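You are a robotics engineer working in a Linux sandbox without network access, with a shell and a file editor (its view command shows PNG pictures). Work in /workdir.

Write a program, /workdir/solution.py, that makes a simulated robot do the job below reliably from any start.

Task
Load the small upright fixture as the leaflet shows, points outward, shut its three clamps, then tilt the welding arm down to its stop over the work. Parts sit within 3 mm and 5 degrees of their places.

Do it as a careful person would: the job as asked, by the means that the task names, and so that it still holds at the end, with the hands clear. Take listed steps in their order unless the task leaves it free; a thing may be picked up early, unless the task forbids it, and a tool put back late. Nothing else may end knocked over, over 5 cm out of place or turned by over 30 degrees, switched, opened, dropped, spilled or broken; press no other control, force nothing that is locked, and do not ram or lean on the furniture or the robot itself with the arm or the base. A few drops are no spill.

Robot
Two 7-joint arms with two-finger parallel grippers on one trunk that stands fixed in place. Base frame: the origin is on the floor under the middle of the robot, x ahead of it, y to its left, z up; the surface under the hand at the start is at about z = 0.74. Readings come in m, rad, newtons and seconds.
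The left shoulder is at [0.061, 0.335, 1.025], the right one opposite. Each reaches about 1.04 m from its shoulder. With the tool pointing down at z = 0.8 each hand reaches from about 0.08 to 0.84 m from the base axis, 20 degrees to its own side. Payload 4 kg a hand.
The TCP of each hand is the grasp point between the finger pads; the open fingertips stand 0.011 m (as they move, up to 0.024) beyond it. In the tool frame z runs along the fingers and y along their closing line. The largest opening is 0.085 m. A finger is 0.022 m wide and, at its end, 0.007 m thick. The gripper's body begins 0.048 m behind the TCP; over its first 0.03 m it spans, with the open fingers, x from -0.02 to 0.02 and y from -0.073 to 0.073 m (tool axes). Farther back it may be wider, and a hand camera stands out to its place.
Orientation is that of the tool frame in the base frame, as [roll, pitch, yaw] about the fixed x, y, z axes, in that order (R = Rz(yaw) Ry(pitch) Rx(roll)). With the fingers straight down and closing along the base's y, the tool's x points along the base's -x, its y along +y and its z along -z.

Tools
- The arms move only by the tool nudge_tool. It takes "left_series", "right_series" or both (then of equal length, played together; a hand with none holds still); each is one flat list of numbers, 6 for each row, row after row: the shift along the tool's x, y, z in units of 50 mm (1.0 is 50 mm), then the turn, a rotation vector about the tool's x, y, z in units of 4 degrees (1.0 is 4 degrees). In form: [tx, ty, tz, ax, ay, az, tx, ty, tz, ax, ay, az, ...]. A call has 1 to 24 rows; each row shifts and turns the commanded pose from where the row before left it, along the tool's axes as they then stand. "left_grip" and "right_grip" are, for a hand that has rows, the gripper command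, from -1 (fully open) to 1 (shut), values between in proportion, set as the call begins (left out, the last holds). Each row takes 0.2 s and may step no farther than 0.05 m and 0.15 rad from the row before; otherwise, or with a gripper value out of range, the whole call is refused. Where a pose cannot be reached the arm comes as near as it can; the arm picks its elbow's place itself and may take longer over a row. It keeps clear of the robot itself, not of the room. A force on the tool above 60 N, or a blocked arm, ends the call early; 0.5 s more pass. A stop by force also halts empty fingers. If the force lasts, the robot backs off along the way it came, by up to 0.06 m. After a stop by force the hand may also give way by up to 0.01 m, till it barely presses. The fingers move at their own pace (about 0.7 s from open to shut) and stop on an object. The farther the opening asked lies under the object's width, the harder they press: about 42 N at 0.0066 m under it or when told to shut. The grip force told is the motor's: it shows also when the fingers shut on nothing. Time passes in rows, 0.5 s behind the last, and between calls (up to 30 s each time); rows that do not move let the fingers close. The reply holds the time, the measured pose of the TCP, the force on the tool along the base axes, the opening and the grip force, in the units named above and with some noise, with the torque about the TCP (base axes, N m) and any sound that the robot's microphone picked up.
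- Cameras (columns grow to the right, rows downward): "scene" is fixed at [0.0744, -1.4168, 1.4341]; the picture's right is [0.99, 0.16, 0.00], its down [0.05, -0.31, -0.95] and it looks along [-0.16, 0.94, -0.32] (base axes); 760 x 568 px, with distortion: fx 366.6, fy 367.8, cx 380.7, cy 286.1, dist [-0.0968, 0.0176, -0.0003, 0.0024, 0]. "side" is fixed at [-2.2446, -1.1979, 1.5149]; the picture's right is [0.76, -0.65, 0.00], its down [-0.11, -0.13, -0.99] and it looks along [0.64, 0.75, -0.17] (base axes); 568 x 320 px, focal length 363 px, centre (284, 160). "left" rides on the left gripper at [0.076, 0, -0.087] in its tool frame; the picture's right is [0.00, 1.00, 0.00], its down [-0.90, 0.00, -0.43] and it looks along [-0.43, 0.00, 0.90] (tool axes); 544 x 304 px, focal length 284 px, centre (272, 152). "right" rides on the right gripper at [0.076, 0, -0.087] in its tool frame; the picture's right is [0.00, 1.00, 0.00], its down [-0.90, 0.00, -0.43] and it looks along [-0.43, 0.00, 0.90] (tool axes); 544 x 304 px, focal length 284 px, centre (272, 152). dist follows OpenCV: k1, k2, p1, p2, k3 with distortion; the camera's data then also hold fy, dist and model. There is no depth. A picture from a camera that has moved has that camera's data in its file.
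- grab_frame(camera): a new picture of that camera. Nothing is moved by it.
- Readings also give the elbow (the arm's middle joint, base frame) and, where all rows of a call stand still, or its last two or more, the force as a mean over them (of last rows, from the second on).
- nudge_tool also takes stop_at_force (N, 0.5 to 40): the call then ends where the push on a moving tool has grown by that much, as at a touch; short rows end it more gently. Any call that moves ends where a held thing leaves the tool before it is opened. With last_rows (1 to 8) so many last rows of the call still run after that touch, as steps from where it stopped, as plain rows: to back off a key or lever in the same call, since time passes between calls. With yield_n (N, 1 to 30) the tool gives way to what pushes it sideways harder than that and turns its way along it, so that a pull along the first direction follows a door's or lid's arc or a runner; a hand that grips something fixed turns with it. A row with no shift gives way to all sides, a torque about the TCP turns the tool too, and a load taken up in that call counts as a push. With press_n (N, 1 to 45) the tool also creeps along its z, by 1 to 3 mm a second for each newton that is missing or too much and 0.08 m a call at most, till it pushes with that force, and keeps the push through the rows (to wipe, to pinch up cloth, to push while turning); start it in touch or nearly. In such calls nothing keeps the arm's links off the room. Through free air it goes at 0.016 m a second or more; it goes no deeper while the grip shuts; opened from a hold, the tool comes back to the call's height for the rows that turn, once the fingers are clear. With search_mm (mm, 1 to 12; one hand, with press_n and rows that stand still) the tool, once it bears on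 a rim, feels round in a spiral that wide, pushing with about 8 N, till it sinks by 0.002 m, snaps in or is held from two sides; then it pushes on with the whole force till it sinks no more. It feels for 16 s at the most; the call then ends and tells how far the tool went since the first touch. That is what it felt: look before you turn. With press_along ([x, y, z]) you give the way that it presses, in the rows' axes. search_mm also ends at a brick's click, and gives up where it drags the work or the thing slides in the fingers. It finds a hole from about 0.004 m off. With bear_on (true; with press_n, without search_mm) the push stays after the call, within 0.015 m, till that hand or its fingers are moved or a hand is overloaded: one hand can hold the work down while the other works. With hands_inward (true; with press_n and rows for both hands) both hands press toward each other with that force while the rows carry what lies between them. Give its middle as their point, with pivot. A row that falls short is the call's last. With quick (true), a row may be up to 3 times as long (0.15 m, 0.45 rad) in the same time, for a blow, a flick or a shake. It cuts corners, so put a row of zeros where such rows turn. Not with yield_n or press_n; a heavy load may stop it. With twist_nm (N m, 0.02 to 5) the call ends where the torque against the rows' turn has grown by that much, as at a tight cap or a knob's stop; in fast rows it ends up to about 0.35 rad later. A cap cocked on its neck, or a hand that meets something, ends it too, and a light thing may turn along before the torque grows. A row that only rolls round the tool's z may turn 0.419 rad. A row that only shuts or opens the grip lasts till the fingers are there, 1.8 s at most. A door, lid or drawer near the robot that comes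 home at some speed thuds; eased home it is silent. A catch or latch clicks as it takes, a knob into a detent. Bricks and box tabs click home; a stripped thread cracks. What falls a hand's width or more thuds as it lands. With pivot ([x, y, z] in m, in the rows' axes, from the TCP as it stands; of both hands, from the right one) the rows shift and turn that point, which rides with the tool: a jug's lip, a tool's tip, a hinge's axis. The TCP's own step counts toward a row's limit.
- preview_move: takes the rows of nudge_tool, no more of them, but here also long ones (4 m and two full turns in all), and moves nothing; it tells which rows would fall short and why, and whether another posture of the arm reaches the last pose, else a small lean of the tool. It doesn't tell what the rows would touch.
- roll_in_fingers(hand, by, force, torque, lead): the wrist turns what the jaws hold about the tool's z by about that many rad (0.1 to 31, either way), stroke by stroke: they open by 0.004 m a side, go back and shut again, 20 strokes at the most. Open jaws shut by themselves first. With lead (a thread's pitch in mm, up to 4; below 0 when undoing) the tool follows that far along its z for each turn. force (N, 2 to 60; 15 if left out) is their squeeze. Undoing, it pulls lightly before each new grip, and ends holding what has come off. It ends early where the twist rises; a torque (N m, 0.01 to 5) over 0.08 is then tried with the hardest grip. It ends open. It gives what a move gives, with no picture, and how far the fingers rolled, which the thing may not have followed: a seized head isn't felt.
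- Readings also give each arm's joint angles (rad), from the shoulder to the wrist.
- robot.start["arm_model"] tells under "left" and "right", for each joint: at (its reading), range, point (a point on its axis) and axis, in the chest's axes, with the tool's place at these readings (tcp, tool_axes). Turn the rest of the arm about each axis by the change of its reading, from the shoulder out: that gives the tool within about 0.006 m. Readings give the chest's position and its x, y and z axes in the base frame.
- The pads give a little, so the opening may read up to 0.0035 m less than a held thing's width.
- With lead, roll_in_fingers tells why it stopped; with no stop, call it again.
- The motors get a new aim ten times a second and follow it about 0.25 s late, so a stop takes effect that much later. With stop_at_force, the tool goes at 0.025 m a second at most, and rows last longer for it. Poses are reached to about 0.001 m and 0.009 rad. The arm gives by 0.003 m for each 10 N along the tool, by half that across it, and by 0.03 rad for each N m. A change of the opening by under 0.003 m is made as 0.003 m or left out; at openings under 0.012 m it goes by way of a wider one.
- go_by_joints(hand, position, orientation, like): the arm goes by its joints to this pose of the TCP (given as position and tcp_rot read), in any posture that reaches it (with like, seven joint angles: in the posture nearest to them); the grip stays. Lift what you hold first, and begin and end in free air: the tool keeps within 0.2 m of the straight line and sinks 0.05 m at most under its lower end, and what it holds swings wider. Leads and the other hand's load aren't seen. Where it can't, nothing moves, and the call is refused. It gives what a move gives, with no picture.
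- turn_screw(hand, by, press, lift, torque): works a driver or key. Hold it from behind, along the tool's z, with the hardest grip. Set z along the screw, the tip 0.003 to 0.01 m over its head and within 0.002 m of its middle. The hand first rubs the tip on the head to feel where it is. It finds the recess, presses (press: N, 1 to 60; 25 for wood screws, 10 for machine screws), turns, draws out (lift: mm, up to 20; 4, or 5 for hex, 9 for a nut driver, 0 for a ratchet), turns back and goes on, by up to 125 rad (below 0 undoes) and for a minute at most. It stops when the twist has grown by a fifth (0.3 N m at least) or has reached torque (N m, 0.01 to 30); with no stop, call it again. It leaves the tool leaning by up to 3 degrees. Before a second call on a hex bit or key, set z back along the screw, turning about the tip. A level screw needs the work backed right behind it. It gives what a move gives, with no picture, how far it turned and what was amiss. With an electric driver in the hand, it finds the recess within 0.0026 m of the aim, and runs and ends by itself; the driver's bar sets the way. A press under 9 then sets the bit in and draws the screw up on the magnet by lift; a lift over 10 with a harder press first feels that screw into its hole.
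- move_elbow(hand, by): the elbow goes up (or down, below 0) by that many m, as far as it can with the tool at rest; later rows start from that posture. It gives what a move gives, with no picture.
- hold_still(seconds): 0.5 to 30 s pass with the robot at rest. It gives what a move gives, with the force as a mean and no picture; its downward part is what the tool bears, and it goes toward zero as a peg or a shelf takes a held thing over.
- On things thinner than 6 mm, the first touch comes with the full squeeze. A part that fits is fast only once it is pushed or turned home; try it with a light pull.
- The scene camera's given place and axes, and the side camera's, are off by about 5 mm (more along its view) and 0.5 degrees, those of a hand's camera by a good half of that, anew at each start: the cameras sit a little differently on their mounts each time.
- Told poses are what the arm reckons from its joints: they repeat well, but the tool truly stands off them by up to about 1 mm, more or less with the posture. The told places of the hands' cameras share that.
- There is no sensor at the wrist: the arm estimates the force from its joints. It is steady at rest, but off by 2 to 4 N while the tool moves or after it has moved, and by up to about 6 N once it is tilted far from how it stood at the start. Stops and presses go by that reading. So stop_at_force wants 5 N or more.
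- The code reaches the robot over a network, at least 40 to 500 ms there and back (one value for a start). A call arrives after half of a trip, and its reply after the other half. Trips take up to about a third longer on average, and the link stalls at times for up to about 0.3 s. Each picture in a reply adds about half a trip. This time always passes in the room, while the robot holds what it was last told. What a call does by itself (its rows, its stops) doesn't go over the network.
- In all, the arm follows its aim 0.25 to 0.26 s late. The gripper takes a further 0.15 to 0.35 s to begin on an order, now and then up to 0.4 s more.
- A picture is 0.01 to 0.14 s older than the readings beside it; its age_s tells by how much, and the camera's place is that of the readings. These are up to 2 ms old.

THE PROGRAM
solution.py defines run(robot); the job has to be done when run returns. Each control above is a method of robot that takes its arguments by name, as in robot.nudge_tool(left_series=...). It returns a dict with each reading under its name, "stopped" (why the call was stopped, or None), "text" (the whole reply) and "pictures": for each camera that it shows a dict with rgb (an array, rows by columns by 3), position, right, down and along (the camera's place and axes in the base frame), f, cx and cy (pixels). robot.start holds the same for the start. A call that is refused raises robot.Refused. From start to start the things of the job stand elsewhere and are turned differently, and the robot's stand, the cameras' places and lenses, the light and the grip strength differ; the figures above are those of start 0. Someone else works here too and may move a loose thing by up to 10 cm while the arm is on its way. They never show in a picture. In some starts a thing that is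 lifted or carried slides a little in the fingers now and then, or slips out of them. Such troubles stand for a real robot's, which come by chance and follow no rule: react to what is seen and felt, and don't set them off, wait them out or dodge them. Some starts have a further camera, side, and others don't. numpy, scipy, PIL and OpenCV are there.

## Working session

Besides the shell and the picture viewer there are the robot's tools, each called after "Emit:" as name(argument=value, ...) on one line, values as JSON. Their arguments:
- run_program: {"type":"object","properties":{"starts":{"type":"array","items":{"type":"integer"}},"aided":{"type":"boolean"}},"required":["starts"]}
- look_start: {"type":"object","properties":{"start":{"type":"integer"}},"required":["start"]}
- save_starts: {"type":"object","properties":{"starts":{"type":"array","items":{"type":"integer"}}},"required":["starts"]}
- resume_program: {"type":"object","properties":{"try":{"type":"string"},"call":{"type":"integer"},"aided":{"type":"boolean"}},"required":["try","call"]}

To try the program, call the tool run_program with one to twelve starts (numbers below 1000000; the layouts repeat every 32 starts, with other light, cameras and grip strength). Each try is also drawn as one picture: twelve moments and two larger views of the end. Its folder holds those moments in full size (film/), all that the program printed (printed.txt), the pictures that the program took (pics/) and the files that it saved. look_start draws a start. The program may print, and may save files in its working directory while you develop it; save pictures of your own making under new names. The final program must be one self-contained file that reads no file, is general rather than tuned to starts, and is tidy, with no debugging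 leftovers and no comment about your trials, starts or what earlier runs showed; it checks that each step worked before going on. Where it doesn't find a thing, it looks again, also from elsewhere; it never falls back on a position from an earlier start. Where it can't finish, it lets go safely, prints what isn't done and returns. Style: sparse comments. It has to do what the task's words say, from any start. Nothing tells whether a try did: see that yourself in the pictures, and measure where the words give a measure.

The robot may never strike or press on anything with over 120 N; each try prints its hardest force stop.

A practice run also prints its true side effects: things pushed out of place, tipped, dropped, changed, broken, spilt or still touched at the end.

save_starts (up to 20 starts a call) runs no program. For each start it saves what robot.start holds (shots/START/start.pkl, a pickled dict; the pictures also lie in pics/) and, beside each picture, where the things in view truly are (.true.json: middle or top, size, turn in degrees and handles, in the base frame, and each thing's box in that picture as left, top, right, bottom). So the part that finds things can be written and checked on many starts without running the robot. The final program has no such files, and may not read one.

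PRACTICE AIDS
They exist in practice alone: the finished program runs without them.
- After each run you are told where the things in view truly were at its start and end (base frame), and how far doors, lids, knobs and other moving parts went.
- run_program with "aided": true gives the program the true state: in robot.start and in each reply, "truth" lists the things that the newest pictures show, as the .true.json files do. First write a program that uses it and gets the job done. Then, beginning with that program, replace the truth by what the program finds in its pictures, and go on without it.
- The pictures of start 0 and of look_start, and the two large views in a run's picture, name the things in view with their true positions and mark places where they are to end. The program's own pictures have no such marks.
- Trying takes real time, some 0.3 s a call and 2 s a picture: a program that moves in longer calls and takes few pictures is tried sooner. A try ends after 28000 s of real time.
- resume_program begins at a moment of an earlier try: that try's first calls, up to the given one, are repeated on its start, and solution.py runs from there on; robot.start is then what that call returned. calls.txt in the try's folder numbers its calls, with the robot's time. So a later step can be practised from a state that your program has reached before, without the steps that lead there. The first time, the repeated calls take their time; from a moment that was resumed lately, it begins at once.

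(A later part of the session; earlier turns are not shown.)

```bash
cd /workdir && ls && ls dev dev/src && wc -l dev/src/*.py && cat dev/scen.py
```

```text
dev
pics
runs
shots
solution.py
start0
dev:
base0.py
base1.py
bases.py
build.py
carve.py
fake.py
fakeall.sh
final_v7.py
final_v8.py
fingfit.py
fit0.py
fix.pkl
fix2.pkl
fixfit.py
heights.py
hook.py
kin0.py
lay.py
lg.sh
lint.py
loads.py
mont.py
off.py
partfit.py
puts.py
scen.py
shots.py
show.py
slips.py
src
src_v1
src_v2
src_v3
src_v4
src_v5
src_v6
src_v7
src_v8
sub.py
t1.py
t2.py
t3.py
t4.py
t5.py
t6.py
t7.py
t8.py
tastray.py
tcal.py
tconfirm.py
tdrop.py
tend.py
tfilter.py
tgraze.py
tgrid.py
thold.py
thold2.py
tinsp.py
tjoint.py
tloc.py
tmitre.py
tmix.py
tpad.py
tpad2.py
tplan.py
tpush.py
treg.py
treloc.py
tri.py
troute.py
truthutil.py
tslip.py
tspan.py
tsurvey.py
ttube.py
ttube2.py
ttube3.py
tways.py
zoom.py

dev/src:
10_geom.py
20_model.py
25_parts.py
30_arm.py
40_see.py
50_plan.py
60_watch.py
65_look.py
70_handle.py
80_job.py
   178 dev/src/10_geom.py
   105 dev/src/20_model.py
   140 dev/src/25_parts.py
   226 dev/src/30_arm.py
   251 dev/src/40_see.py
   341 dev/src/50_plan.py
   205 dev/src/60_watch.py
   236 dev/src/65_look.py
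   466 dev/src/70_handle.py
   254 dev/src/80_job.py
  2402 total


_work = Job.work
def _scenario(self):
    views = self.find_fixture()
    self.find_parts(views)
    self.map_bench(views)
    for _ in range(3):
        a, b = sorted((p for p in self.parts if p.kind is UPRIGHT), key=lambda p: p.middle[1])
        gap = gaps(a.boxes()[None], b.boxes(), 99)[0]
        log('SCENARIO', gap, pp(a.pose), pp(b.pose))
        if gap < 9:
            break
        axis = b.pose[:3, 2] * np.sign(b.pose[0, 2])
        ahead = shift(*b.middle[:2]) @ turn(z=math.degrees(math.atan2(axis[1], axis[0])) - 90)
        far = carry(inv(ahead), a.middle)[0] - 25 - 5
        tools = [ahead @ shift(-22.5, 0, 8 + tip(0)) @ turn(z=yaw) @ DOWN for yaw in (90, 270)]
        back, move = shift(*-10 * ahead[:3, 0]), shift(*far * ahead[:3, 0])
        try:
            self.shove(b, *self.choose([(0, [backed(back @ t, 45), back @ t, t, move @ t]) for t in tools], 0, b))
        except Lost as lost:
            self.forget(lost.part)
        self.search()
    log('SCENARIO END')
    self.find_fixture = lambda: []
    self.map_bench = lambda views: None
    _work(self)
Job.work = _scenario
```

```bash
cd /workdir && cat dev/src/80_job.py
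```

```text
# ---------------------------------------------------------------- the job

class Job(Handler):
    def __init__(self, robot):
        super().__init__(robot)
        self.slots, self.intent, self.lost = fixture_slots(), None, None
        self.checked = self.clamped = False

    def wishes(self, slot, loose, held):
        """The parts to move for a slot's sake, the most urgent first, each with the slot or, to set it aside, None."""
        if held:
            yield from [(held[0], slot)] * (held[0].kind is slot.kind) + [(held[0], None)]
            return
        spare = [part for part in self.parts if not part.slot and part.times_set_down < 2]
        if slot.kind is UPRIGHT:
            yield from ((part, None) for part in spare if part.kind is CROSS and self.hemmed_in(part, slot))
        yield from ((part, slot) for part in loose)
        yield from ((other, None) for other in spare if any(self.hinders(other, part, slot) for part in loose))

    def next_transfer(self, slot):
        """The part to be moved for a slot's sake, and its transfer."""
        held = [arm.load for arm in self.arms if arm.load]
        loose = sorted((p for p in self.parts if p.kind is slot.kind and not p.slot),
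                       key=lambda p: self.remoteness(p, slot))
        intent, self.intent = self.intent, None
        if held and intent and (plan := self.refitted(intent)) and self.passable(plan):
            return held[0], plan
        for part, goal in self.wishes(slot, loose, held):
            if plan := self.plan(part, goal):
                return part, plan
        self.drop_off()
        for part in loose:
            if part.examined and part.middle[2] < 20:
                with suppress(NoWay):
                    self.shove(part, *self.choose(self.shoves(part), 0, part))
            self.examine(part)
        raise NoWay(f'no way to move the {slot.kind.name} on')

    def shoves(self, part):
        """The costs and the paths of pushes with the closed fingertips that make a lying part easier to grasp."""
        things, grasps = self.obstacles([part])[:-1], part.kind.every_grasp()[1]
        x, y, _ = min(part.pose[:3, :3].T, key=lambda axis: abs(axis[2]))
        present = self.picks(part, part.pose[None], grasps).min()
        for quarter, far in itertools.product((0, 90, 180, 270), (30, 55, 80)):
            ahead = shift(*part.middle[:2]) @ turn(z=math.degrees(math.atan2(y, x)) + quarter)
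            move, rear = shift(*far * ahead[:3, 0]), carry(inv(ahead) @ part.pose, part.kind.solids[-1])[:, 0].min()
            cost = self.picks(part, move @ part.pose[None], grasps).min()
            gap = gaps(dense([np.eye(4), move], 5, 5)[:, None] @ part.boxes(), things, 9)
            if cost < present - 0.3 and gap.min() > min(3, gap[0] - 1) and brink(carry(move, part.middle)) > 70:
                for yaw in (0, 90, 180, 270):
                    tool = ahead @ shift(rear - 10, 0, 8 + tip(0)) @ turn(z=yaw) @ DOWN
                    start = shift(*-10 * ahead[:3, 0]) @ tool
                    yield cost + far / 200 + (yaw % 180 == 0) / 5, [backed(start, 45), start, tool, move @ tool]

    def shove(self, part, arm, path):
        self.travel(arm, path)
        arm.grip(0)
        arm.go(path[1:2], step=4, touch=10)
        arm.move(path[3:], step=4, touch=12)
        part.pose = shift(*(arm.tool - path[2])[:2, 3]) @ part.pose
        clear = path[1] @ inv(path[2]) @ arm.tool
        arm.go([clear, backed(clear, 45)], step=5, touch=20)
        raise Lost(part, 'had to be pushed clear')

    def fill(self, slot):
        """One step toward having a slot's part in it."""
        part, plan = self.next_transfer(slot)
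        log('PUT' if plan.arm.load else 'PICK', slot.name, plan.arm.name, plan.place.name or None, 0, pp(plan.pick @ inv(DOWN)), pp(plan.release))  # DEV
        pose = plan.path[-1] if plan.arm.load else plan.pick
        try:
            if plan.arm.load:
                self.put(plan)
            else:
                self.pick(part, plan)
                self.intent = plan.arm.load and plan
        except Setback as setback:
            self.failures += [(plan.arm, pose)] * (4 if isinstance(setback, NoWay) else 1)
            raise

    @staticmethod
    def remoteness(part, slot):
        return norm(part.middle - slot.pose[:3, 3]) - 10 * part.middle[2]

    def overview(self):
        """Views of all the parts in the fixture from two sides."""
        self.tag = 'check'  # DEV
        points = np.concatenate([carry(slot.pose, [(-15, 0, 0), 2 * slot.kind.middle - (15, 0, 0)])
                                 for slot in self.slots])
        return [self.look_with_either(points, 330, heading=heading, elevation=42) for heading in (20, -20)]

    def check_loaded(self):
        views, self.checked = self.overview(), True
        for slot in self.slots[:1:-1]:
            self.check_slot(slot, views)

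    def check_clamped(self):
        for slot in self.slots[2:]:
            slot.part.pose, slot.play = slot.pose, 4
        views = self.overview()
        with suppress(Lost):
            self.clamped = all(self.sits(slot, views) for slot in self.slots[2:])
        if not self.clamped:
            raise Setback('a tube does not lie against its stop')

    def choose(self, paths, width, thing):
        """The roomiest and easiest of some (cost, path) for the hand at a lever or a part, and the arm for it."""
        obstacles, best = self.obstacles([thing]), (np.inf, None, None)
        for cost, path in paths:
            gap = gaps(dense(path, 10, 5)[:, None] @ hand_boxes(width), obstacles, 15).min()
            for arm in self.arms_in_use if gap > 3 else ():
                total = cost + 6 / gap + 0.5 * arm.parked + self.misgiving(arm, path[0])
                if total < best[0]:
                    best = min(best, (total + self.least_strain(arm, path), arm, path), key=lambda option: option[0])
        if best[1] is None:
            raise NoWay('it is out of reach')
        self.failures.append((best[1], best[2][0]))
        return best[1:]

    def shut(self, lever):
        """Pushes a clamp's grip round with the closed fingertips until it has snapped over and bears on its stop."""
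        def tool(tips, lean, yaw):
            return shift(*tips) @ turn(y=-lean) @ turn(z=yaw) @ DOWN @ shift(z=-tip(0))

        angles, paths = np.arange(-10, 112, 10), []
        for lean in (0, 12, 24):
            if lever is self.clamps[2]:
                arc = [carry(lever.pose(a), (42, -15, 0)) for a in angles[1:]]
                paths += [(lean / 20, [tool(p, lean, yaw) for p in [arc[0] + (18, 0, 0), *arc, arc[-1] - (2, 0, 4)]])
                          for yaw in (90, -90)]
            else:
                arc = [carry(lever.pose(a), (46, -20, 0)) - (0, 0, 10) for a in angles]
                way = -np.sign(lever.hinge[1, 3])
                paths += [(abs(lean - 12) / 40 + abs(share - 0.7) + flip / 300,
                           [tool(p, lean, flip + way * share * (a + 10)) for p, a in zip(arc, angles)])
                          for share in (0.7, 0.45) for flip in (0, 180)]
        arm, path = self.choose([(cost, [backed(path[0], 45), *path]) for cost, path in paths], 0, lever)
        self.travel(arm, path)
        self.tag = 'before ' + lever.name  # DEV
        self.snap(arm)
        arm.grip(0)
        arm.go(path[1:2], step=5, touch=10)
        if not arm.move(path[2:-3], step=4, touch=25):
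            arm.move(path[-3:], step=2, touch=10)
        reached = min(range(len(path)), key=lambda k: apart(path[k], arm.tool)[0])
        lever.angle = min(lever.travel, 10 * reached)
        back = path[max(1, min(reached - 1, len(path) - 5))]
        arm.go([back, backed(back, 45)], step=8, touch=20)
        lever.angle = self.lever_angle(arm, lever)
        lever.home = lever.angle > lever.travel - 10

    def tilt(self, lever):
        """Leads the welding arm by its handle down to its stop."""
        def tool(angle, lean, share, yaw):
            return shift(*lever.grip(angle)) @ turn(y=-lean - share * angle) @ turn(z=yaw) @ DOWN @ shift(z=-8)

        angles = [lever.angle, *np.arange(lever.angle + 4, 48, 4), max(48, lever.angle), 58]
        paths = [(abs(share - 0.5) + abs(lean - 10) / 60 + yaw / 300, [tool(a, lean, share, yaw) for a in angles])
                 for lean in (-10, 0, 10, 22, 35) for share in (0.7, 0.5, 0.3) for yaw in (0, 180)]
        arm, path = self.choose([(cost, [backed(path[0], 55), *path]) for cost, path in paths], 50, lever)
        self.travel(arm, path)
        arm.grip(50)
        self.tag = 'before ' + lever.name  # DEV
        self.snap(arm)
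        arm.go(path[1:2], step=5, touch=10)
        arm.grip(0)
        gripped = 19 < arm.width < 30
        borne = gripped and (arm.move(path[2:-1], step=5, touch=20) or arm.move(path[-1:], step=2, touch=11))
        borne = borne and arm.width > 21
        x, y, _ = carry(inv(lever.hinge), carry(arm.tool, (0, 0, 8)))
        lever.angle = felt = math.degrees(math.atan2(y, x))
        arm.grip(50)
        arm.go([backed(arm.tool, 55)], step=8, touch=20)
        lever.angle = self.lever_angle(arm, lever)
        log('felt', felt)  # DEV
        lever.home = bool(borne) and felt > lever.travel - 2 and lever.angle > lever.travel - 4

    def to_do(self):
        """The steps that remain, in the leaflet's order."""
        steps = [(f'find the {self.lost.kind.name}', self.search)] if self.lost else []
        steps += [(f'load the {slot.name}', partial(self.fill, slot)) for slot in self.slots if not slot.part]
        steps += [('check the loaded parts', self.check_loaded)] * (not self.checked)
        steps += [(f'shut the {lever.name}', partial(self.shut, lever)) for lever in self.clamps if not lever.home]
        steps += [('check the clamped parts', self.check_clamped)] * (not self.clamped)
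        return steps + [('tilt the welding arm', partial(self.tilt, self.welder))] * (not self.welder.home)

    def forget(self, part):
        """Lets go of a part that has been moved or has fallen; till it is found the hands keep above it."""
        for arm in self.arms:
            if not arm.parked and arm.width < part.kind.width + 8:
                arm.grip(part.kind.width + 14)
        self.draw_back()
        self.parts.remove(part)
        if part.slot:
            part.slot.part = None
        self.lost, self.floor = part, FLOOR + np.ptp(part.kind.points[:, 2])

    def search(self):
        seats = [slot for slot in self.slots if slot.kind is self.lost.kind and not slot.part]
        self.find_again(self.lost, [self.lost.pose, *(slot.pose for slot in seats)])
        self.lost, self.floor, found = None, FLOOR, self.parts[-1]
        for slot in seats:
            if found.kind is not FOOT and slot.holds(found.pose):
                slot.take(found)

    def work(self):
        views = self.find_fixture()
        self.find_parts(views)
        self.map_bench(views)
        tries = Counter()
        while self.to_do():
            name, step = self.to_do()[0]
            tries[name] += 1
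            if tries[name] > (40 if name.startswith(('load', 'find')) else 4):
                return
            try:
                step()
            except Lost as lost:
                print(f'{name}: {lost}')
                log('SETBACK', lost)  # DEV
                self.forget(lost.part)
            except SETBACKS as setback:
                print(f'{name}: {setback}')
                log('SETBACK', setback, __import__('traceback').format_exc() * (not isinstance(setback, Setback)))  # DEV
                tries[name] += 3 * name.startswith(('load', 'find'))
                self.draw_back()

    def leave(self):
        """Sets down what is still held and takes both hands out of the way."""
        for arm in sorted(self.arms_in_use, key=lambda arm: arm.parked):
            for _ in range(3):
                with suppress(*SETBACKS):
                    if arm.load and (plan := self.plan(arm.load, None)):
                        self.put(plan)
            with suppress(*SETBACKS):
                self.drop_off()
            with suppress(*SETBACKS):
                self.draw_back()
                self.park(arm)


def run(robot):
    job = Job(robot)
    try:
        job.work()
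    except (Missing, *SETBACKS) as trouble:
        print(trouble)
        log('GIVING UP', trouble)  # DEV
    except Exception:  # DEV
        save_shots(robot)  # DEV
        raise  # DEV
    job.leave()
    left = [name for name, _ in job.to_do()]
    print(f"Not done: {', '.join(left)}." if left else 'The fixture is loaded and clamped, the welding arm is down.')
    save_shots(robot)  # DEV
```

```bash
cd /workdir && cat dev/src/50_plan.py
```

```text
# ---------------------------------------------------------------- getting about

RING = [(150, -240), (-10, -240), (-130, -210), (-130, -90), (-130, 90), (-130, 210), (-10, 240), (150, 240)]
FLOOR = 34
Route = namedtuple('Route', 'cost strain poses')


def polar(points):
    """Points on the bench as complex numbers round the fixture, with angle 0 in front of it."""
    return 40 - points[..., 0] + 1j * points[..., 1]


def roundabout(a, b):
    """About how far it is between points on the bench, going round the front of the fixture."""
    a, b = polar(a), polar(b)
    return np.hypot(abs(a) - abs(b), (abs(a) + abs(b)) / 2 * (np.angle(a) - np.angle(b)))


class Lattice:
    """Stations between two tool poses: where a point of the tool is, its spin about an axis, its share of the tilt."""

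    def __init__(self, start, goal, point, axis):
        self.point, self.axis, self.axes = point, np.array(axis, float), Rotation.from_matrix(start[:3, :3])
        whole = Rotation.from_matrix(goal[:3, :3]) * self.axes.inv()
        *vector, scalar = whole.as_quat(canonical=True)
        spin = 2 * np.degrees(np.arctan2(self.axis @ vector, scalar))
        self.tilt = (whole * Rotation.from_rotvec(-spin * self.axis, degrees=True)).as_rotvec(degrees=True)
        self.turns = [(spin, 1)] + [(spin - 360 * np.sign(spin), 1)] * bool(abs(spin) > 40)
        a, self.goal = tuple(carry(start, point)), tuple(carry(goal, point))
        self.start, self.lean = (*a, 0, 0), norm(self.tilt)
        self.places = {a[:2], self.goal[:2], *RING, (-90, 190), (-90, -190)}
        self.places |= {(min(x, p[0]), p[1]) for p in (a, self.goal) for x in (-85, -105, -130, -170)}
        low, high = sorted((a[2], self.goal[2]))
        steps = low + np.array((20, 60, 115, 190, 280, 390))
        self.levels = {low, high, *(z for z in steps if abs(z - high) > 12 and z < 520)}

    def next_to(self, here):
        points = [(*p, here[2]) for p in self.places] + [(*here[:2], z) for z in self.levels] + [self.goal]
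        return {point + turned for point in points for turned in [here[3:]] + self.turns * (not here[4])} - {here}

    def length(self, a, b):
        return math.hypot(math.dist(a[:3], b[:3]), 2 * (b[3] - a[3]), 2 * self.lean * (b[4] - a[4]))

    def left(self, here):
        return self.length(here, self.goal + (here[3:] if here[4] else self.turns[0]))

    def sketch(self, turned):
        """A rough route round the front of the fixture."""
        a, b = (np.angle(polar(np.array(p))) for p in (self.start, self.goal))
        ring = [p for p in RING if min(a, b) + 0.2 < np.angle(polar(np.array(p))) < max(a, b) - 0.2]
        height = max(self.start[2], self.goal[2])
        points = [self.start[:3], *((*p, height) for p in ring[::1 if a < b else -1]), self.goal]
        stations = np.c_[points, np.linspace((0, 0), turned, len(points))]
        return [pose for a, b in zip(stations, stations[1:]) for pose in self.poses(a, b, 999, 45)[1:]]

    def poses(self, a, b, step, angle):
        count = max(math.dist(a[:3], b[:3]) / step, math.hypot(b[3] - a[3], self.lean * (b[4] - a[4])) / angle)
        x = np.linspace(a, b, 2 + int(count))
        axes = (Rotation.from_rotvec(x[:, 4:] * self.tilt, degrees=True)
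                * Rotation.from_rotvec(x[:, 3:4] * self.axis, degrees=True) * self.axes).as_matrix()
        poses = np.tile(np.eye(4), (len(x), 1, 1))
        poses[:, :3, :3], poses[:, :3, 3] = axes, x[:, :3] - axes @ self.point
        return poses


class Cell:
    """The two arms and what is in their way. One arm works at a time, the other waits at its side."""

    def __init__(self, robot):
        readings = dict(robot.start)
        self.robot = robot
        self.arms = [Arm(robot, name, readings) for name in ('right', 'left')]
        self.clamps, self.welder = clamp_levers(), welding_arm()
        self.parts, self.clutter, self.floor = [], np.array([BEYOND]), FLOOR
        self.random = np.random.default_rng(0)

    def other(self, arm):
        return self.arms[arm is self.arms[0]]

    def things(self, but=()):
        held = [arm.load for arm in self.arms]
        movable = [t for t in (*self.clamps, self.welder, *self.parts) if t not in but and t not in held]
        return np.concatenate([FIXTURE] + [thing.boxes() for thing in movable])

    def obstacles(self, but=()):
        return np.concatenate([self.things(but), LEAFLETS, self.clutter, [BENCH]])

    def surroundings(self, arm, planning=False, but=()):
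        """The obstacles, the stand and, unless it is yet to make way, the other arm."""
        boxes, other = [self.obstacles(but), arm.base @ STAND], self.other(arm)
        if other.parked or not planning:
            tools, links = other.links(other.joints[None])
            boxes += [links[0], tools[0] @ other.boxes()]
        return np.concatenate(boxes)

    @staticmethod
    def strain(arm, q, poses, obstacles):
        """How awkward dense poses are to follow from each posture in q (infinite if impossible), and the last ones."""
        paths, miss = arm.chain.follow(q, inv(arm.base) @ poses)
        margin = arm.chain.margin(paths).min(1)
        bend, flex = paths[..., 3].min(1), np.abs(paths[..., 5]).min(1)
        jerk = np.abs(np.diff(paths, axis=1, prepend=q[:, None])).max((1, 2))
        cost = 6 * np.maximum(0, 0.35 - margin) + 4 * np.maximum(0, 0.6 - bend) + 2 * np.maximum(0, 0.3 - flex)
        cost[(miss > 0.004) | (margin < 0.05) | (bend < 0.3) | (jerk > 0.6)] = np.inf
        able = np.flatnonzero(np.isfinite(cost))
        if len(able):
            links = arm.links(paths[able, ::-2].reshape(-1, 7))[1].reshape(len(able), -1, 2, 4, 4)
            gap, droop = gaps(links, obstacles, 50), unit(links[:, :, 1, :3, 2])[..., 2].max(1)
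            cost[able] += np.where(gap < 10, np.inf, (50 - gap) / 40 + np.maximum(0, droop - 0.3))
        return cost, paths[:, -1]

    @staticmethod
    def in_reach(arm, poses, spare=0):
        span = arm.chain.span(inv(arm.base) @ poses)
        return (254 + spare / 3 < span.min() and span.max() < 728 - spare / 3
                and gaps(poses[:, None] @ hand_boxes(40), arm.base @ TRUNK, 20).min() >= 11 + spare)

    def postures(self, arm, path, planning=False):
        """Postures from which the arm can follow a path, the best first, with their costs."""
        poses = dense(path, 45, 10)
        q = arm.chain.postures(inv(arm.base) @ poses[0]) if self.in_reach(arm, poses) else ()
        if not len(q):
            return []
        cost = self.strain(arm, q, poses, self.surroundings(arm, planning))[0] + 0.08 * np.abs(q - arm.joints).sum(1)
        cost += 0.6 * (np.abs(q[:, [0, 2]]) > 1.8).any(1) + 0.2 * np.abs(q[:, 2])
        return [(cost[k], q[k]) for k in np.argsort(cost) if np.isfinite(cost[k])]

    def route(self, arm, q, start, path, part=None, hold=None, planning=False):
        """The best way from a pose, held in one of the postures q, to a path that the arm can then follow.
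        A part is carried low, over the bare bench and away from its brink, in case it should fall."""
        obstacles, things = self.surroundings(arm, planning, [part]), self.obstacles([part])[:-1]
        loaded = part is not None
        if loaded:
            boxes = np.concatenate([hand_boxes(round(part.kind.width)), hold @ part.kind.boxes])
            lattice = Lattice(start, path[0], carry(hold, part.kind.middle), (0, 0, 1))
        else:
            boxes, lattice = arm.boxes(), Lattice(start, path[0], np.zeros(3), start[:3, 2])
        ends = np.array([start, path[0]])
        least, spare = min(4, gaps(ends[:, None] @ boxes, obstacles, 9).min() - 1), 5 * self.in_reach(arm, ends, 5)

        def blocked(poses):
            return (not self.in_reach(arm, poses, spare)
                    or gaps(poses[:, None] @ boxes, obstacles, least + 1).min() < least)

        @lru_cache(None)
        def barred(station):
            return blocked(lattice.poses(station, station, 1, 1)[1:])

        def hazard(a, b):
            if blocked(lattice.poses(a, b, 45, 10)[1:]):
                return np.inf
            poses = lattice.poses(a, b, 10, 3)
            swept = poses[:, None] @ boxes
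            gap, low = gaps(swept, obstacles, 22), lowest(swept)
            rate = 10 * (1 - gap / 22) ** 2 + np.maximum(0, self.floor - low) / 3 * (a[:2] != b[:2])
            if loaded:
                middles = poses @ (*lattice.point, 1)
                under = gaps(rod(middles[:, :3], middles[:, :3] * (1, 1, 0), 25), things, 20)
                rate += low / 60 + (20 - under.clip(0)) / 10 + (60 - brink(middles)).clip(0, 100) / 15
                if dangles(part.kind, hold):
                    rate += 6 * (low > 41) + 2 * (under < 8) + (100 - brink(middles)).clip(0, 100) / 40
            return np.inf if gap.min() < least else rate.mean()

        @lru_cache(None)
        def outlook(station):
            return lattice.left(station) * (2 + loaded * (0.6 + (station[2] + lattice.goal[2]) / 120)) / 400

        def entry(guess, cost, way, q, strain, stage):
            total = cost + guess + strain.min() + greed * outlook(way[-1])
            return total, next(order), guess, cost, way, q, strain, stage

        order, reached, checks, greed = itertools.count(), set(), 0, 1
        heap = [entry(0, 0, [lattice.start], q, np.zeros(len(q)), 'reached')]
        while heap:
            if checks > 450 * greed:
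                greed += 1
                heap = sorted(entry(*item[2:]) for item in heap if item[4][-1] not in reached or item[-1] == 'done')
                continue
            total, _, _, cost, way, q, strain, stage = heapq.heappop(heap)
            here, steps = way[-1], []
            if stage == 'done':
                legs = [lattice.poses(a, b, 9999, 20)[1:] for a, b in zip(way, way[1:])]
                log('   searched', checks)  # DEV
                return Route(total, strain.min(), [start, *np.concatenate(legs)])
            if here in reached or greed > 5 and here[:3] != lattice.goal or stage == 'guessed' and barred(here):
                continue
            if stage == 'guessed':
                checks += 1
                cost += lattice.length(*way[-2:]) * (1 + hazard(*way[-2:])) / 400 + 0.05
                if np.isfinite(cost):
                    more, q = self.strain(arm, q, lattice.poses(*way[-2:], 45, 10)[1:], obstacles)
                    steps, checks = [(q, np.maximum(strain, more), 'reached')], checks + 8
            elif here[:3] == lattice.goal and here[4]:
                reached.add(here)
                ahead, q = self.strain(arm, q, dense(path, 45, 10), obstacles)
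                cost, steps = cost + strain.min() / 2, [(q, ahead, 'done')]
            else:
                reached.add(here)
                for there in lattice.next_to(here) - reached:
                    guess = lattice.length(here, there) * (1 + loaded * (here[2] + there[2]) / 150) / 400
                    heapq.heappush(heap, entry(guess, cost, way + [there], q, strain, 'guessed'))
            for q, strain, stage in steps:
                able = np.isfinite(strain)
                if able.any():
                    heapq.heappush(heap, entry(0, cost, way, q[able], strain[able], stage))
        return None

    def drive(self, arm, poses):
        """Follows some poses, feeling its way wherever they run close to something.
        The grip on a dangling load is checked once that has been raised, lest it be dragged along."""
        obstacles, near = (self.obstacles()[:-1], 10) if arm.load is None else (self.obstacles(), 14)
        legs = [(b, gaps(dense([a, b], 10, 3)[:, None] @ arm.boxes(), obstacles, 15).min() < near,
                 arm.dangling and b[2, 3] > a[2, 3] + 1) for a, b in zip(poses, poses[1:]) if max(apart(a, b)) > 0.1]
        for (tight, _), group in itertools.groupby(legs, key=lambda leg: leg[1:]):
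            path = [leg[0] for leg in group]
            if tight:
                arm.go(path, step=10, touch=16)
            else:
                arm.go(path, step=32 if arm.load is None else 6 if arm.dangling else 20)

    def travel(self, arm, path, then=()):
        """Brings an empty hand to the start of a path, in a posture that can follow it and, if possible, go on."""
        self.park(self.other(arm))
        self.arrive(arm, [*path, *then] if then and self.postures(arm, [*path, *then]) else path)

    def arrive(self, arm, path):
        for _ in range(6):
            postures = self.postures(arm, path)
            route = postures and self.route(arm, arm.joints[None], arm.tool, path)
            log('   route', route and (round(route.cost, 2), round(route.strain, 2), len(route.poses)), postures and round(postures[0][0], 2))  # DEV
            awkward = postures and (not route or route.strain > postures[0][0] + 1)
            if awkward and (swing := self.swing_over(arm, path, postures)):
                way_out, stops, way_in = swing
                self.drive(arm, way_out)
                if all(arm.swing(stop) for stop in stops):
                    return self.drive(arm, way_in)
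            elif route:
                return self.drive(arm, route.poses)
            else:
                break
        raise NoWay('no way to the next pose')

    def exits(self, arm, q, pose, obstacles, boxes):
        """Ways for the hand's boxes from a pose, held in posture q, out into free air, with their last postures."""
        least = min(4, gaps((pose @ boxes)[None], obstacles, 9)[0] - 1)
        margin = min(0.05, arm.chain.margin(q) - 0.02)
        links = min(10, gaps(arm.links(q[None])[1], obstacles, 15)[0] - 3)
        heap, seen, found = [(0, 0, 0, [pose], q)], set(), []
        while heap and len(seen) < 900:
            _, _, cost, way, q = heapq.heappop(heap)
            here = way[-1]
            if gaps((here @ boxes)[None], obstacles, 30)[0] >= 29 and all(apart(here, end)[0] > 70 for end in found):
                found.append(here)
                yield straightened(way), q
            steps = [shift(*d) for d in (*np.eye(3) * 25, *np.eye(3)[:2] * -25, here[:3, 2] * -25)]
            if here[2, 2] > -0.97:
                steps.append(about(here[:3, 3], turn(*10 * unit(np.cross(here[:3, 2], (0, 0, -1))))))
            for step in steps:
                poses = dense([here, step @ here], 7, 2.6)[1:]
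                key = (*(poses[-1, :3, 3] / 15).round(), round(20 * poses[-1, 2, 2]))
                gap = gaps(poses[:, None] @ boxes, obstacles, 30) if key not in seen else None
                if gap is None or gap.min() < least or not self.in_reach(arm, poses[-1:]):
                    continue
                seen.add(key)
                path, miss = arm.chain.follow(q[None], inv(arm.base) @ poses[1::2])
                end = path[:, -1]
                if (miss[0] < 0.004 and arm.chain.margin(end)[0] > margin
                        and gaps(arm.links(end)[1], obstacles, 15)[0] > links):
                    total = cost + 1 + 2 * np.mean((1 - gap / 30) ** 3)
                    heapq.heappush(heap, (total + (30 - gap[-1]) / 8, len(seen), total, way + [poses[-1]], end[0]))

    def swing_over(self, arm, path, postures):
        """A change of posture: the way out into free air, the stops for the joints, and the way in to the path."""
        obstacles, boxes = self.surroundings(arm), arm.boxes()
        ways_out = list(itertools.islice(self.exits(arm, arm.joints, arm.tool, obstacles, boxes), 3))
        for _, posture in postures[:5]:
            for way_in, goal in itertools.islice(self.exits(arm, posture, path[0], obstacles, boxes), 2):
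                for way_out, q in ways_out:
                    stops = self.joint_path(arm, q, goal, obstacles)
                    if stops is not None:
                        return way_out, stops, way_in[::-1]
        return None

    def joint_path(self, arm, start, goal, obstacles):
        """Stops along a free way in joint space: two random trees grow toward each other, then corners are cut."""
        def line(a, b, step):
            return np.linspace(a, b, 2 + int((np.abs(b - a) * (1, 1, 1, 1, 1, 1, 0.4)).max() / step))

        def clearance(q):
            tools, links = arm.links(q)
            ahead = 100 + (inv(arm.base) @ tools)[:, 0, 3]
            refused = np.min([np.full(len(q), 45.), *(60 * norm(q - bad, axis=1) for bad in arm.refused)], 0)
            hand = gaps(tools[:, None] @ arm.boxes(), obstacles, 45)
            return np.min([hand, gaps(links, obstacles, 20) + 20, ahead, refused], 0)

        ends = np.array([start, goal])
        at_ends = np.maximum(clearance(ends) - 6, (-99, 10))

        def free(a, b):
            for q in (line(a, b, 0.3), line(a, b, 0.04)):
                needed = (at_ends + 30 * norm(q[:, None] - ends, axis=2)).min(1).clip(None, 35)
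                if (clearance(q) < needed).any():
                    return False
            return True

        def split(a, b):
            points = arm.links(np.linspace(a, b, 7))[0][:, :3, 3]
            bow = norm(points - np.linspace(points[0], points[-1], 7), axis=1).max()
            return [b] if bow < 35 and len(line(a, b, 0.9)) < 3 else split(a, (a + b) / 2) + split((a + b) / 2, b)

        trees, stops = [[[start]], [[goal]]], [start, goal] if free(start, goal) else None
        for attempt in range(160 if stops is None and free(goal, goal) else 0):
            grown, other = trees[attempt % 2], trees[1 - attempt % 2]
            aim = start + self.random.random() * (goal - start) + self.random.normal(0, 0.25 + attempt / 200, 7)
            aim = np.clip(aim, arm.chain.range[:, 0] + 0.15, arm.chain.range[:, 1] - 0.15)
            branch = min(grown, key=lambda b: norm(b[-1] - aim))
            q = branch[-1] + (aim - branch[-1]) * min(1, 1.2 / norm(aim - branch[-1]))
            if free(branch[-1], q):
                grown.append(branch + [q])
                facing = min(other, key=lambda b: norm(b[-1] - q))
                if free(q, facing[-1]):
                    stops = (grown[-1] + facing[::-1])[::1 - 2 * (attempt % 2)]
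                    break
        if stops is None:
            return None
        path = [start]
        while len(stops) > 1:
            stops = stops[next(k for k in range(len(stops) - 1, 0, -1) if k == 1 or free(stops[0], stops[k])):]
            path += split(path[-1], stops[0])
        return path[1:]

    def draw_back(self):
        """Takes an empty hand away from whatever it may be touching."""
        for arm in self.arms:
            if not arm.parked and not arm.load and gaps((arm.tool @ arm.boxes())[None], self.obstacles(), 20)[0] < 19:
                arm.move([backed(arm.tool, CLEAR)], step=4, touch=10)

    def park(self, arm):
        if not arm.parked:
            self.arrive(arm, [arm.base @ shift(230, arm.side * 680, 1200) @ turn(z=arm.side * 35) @ DOWN])
            arm.parked = True
```

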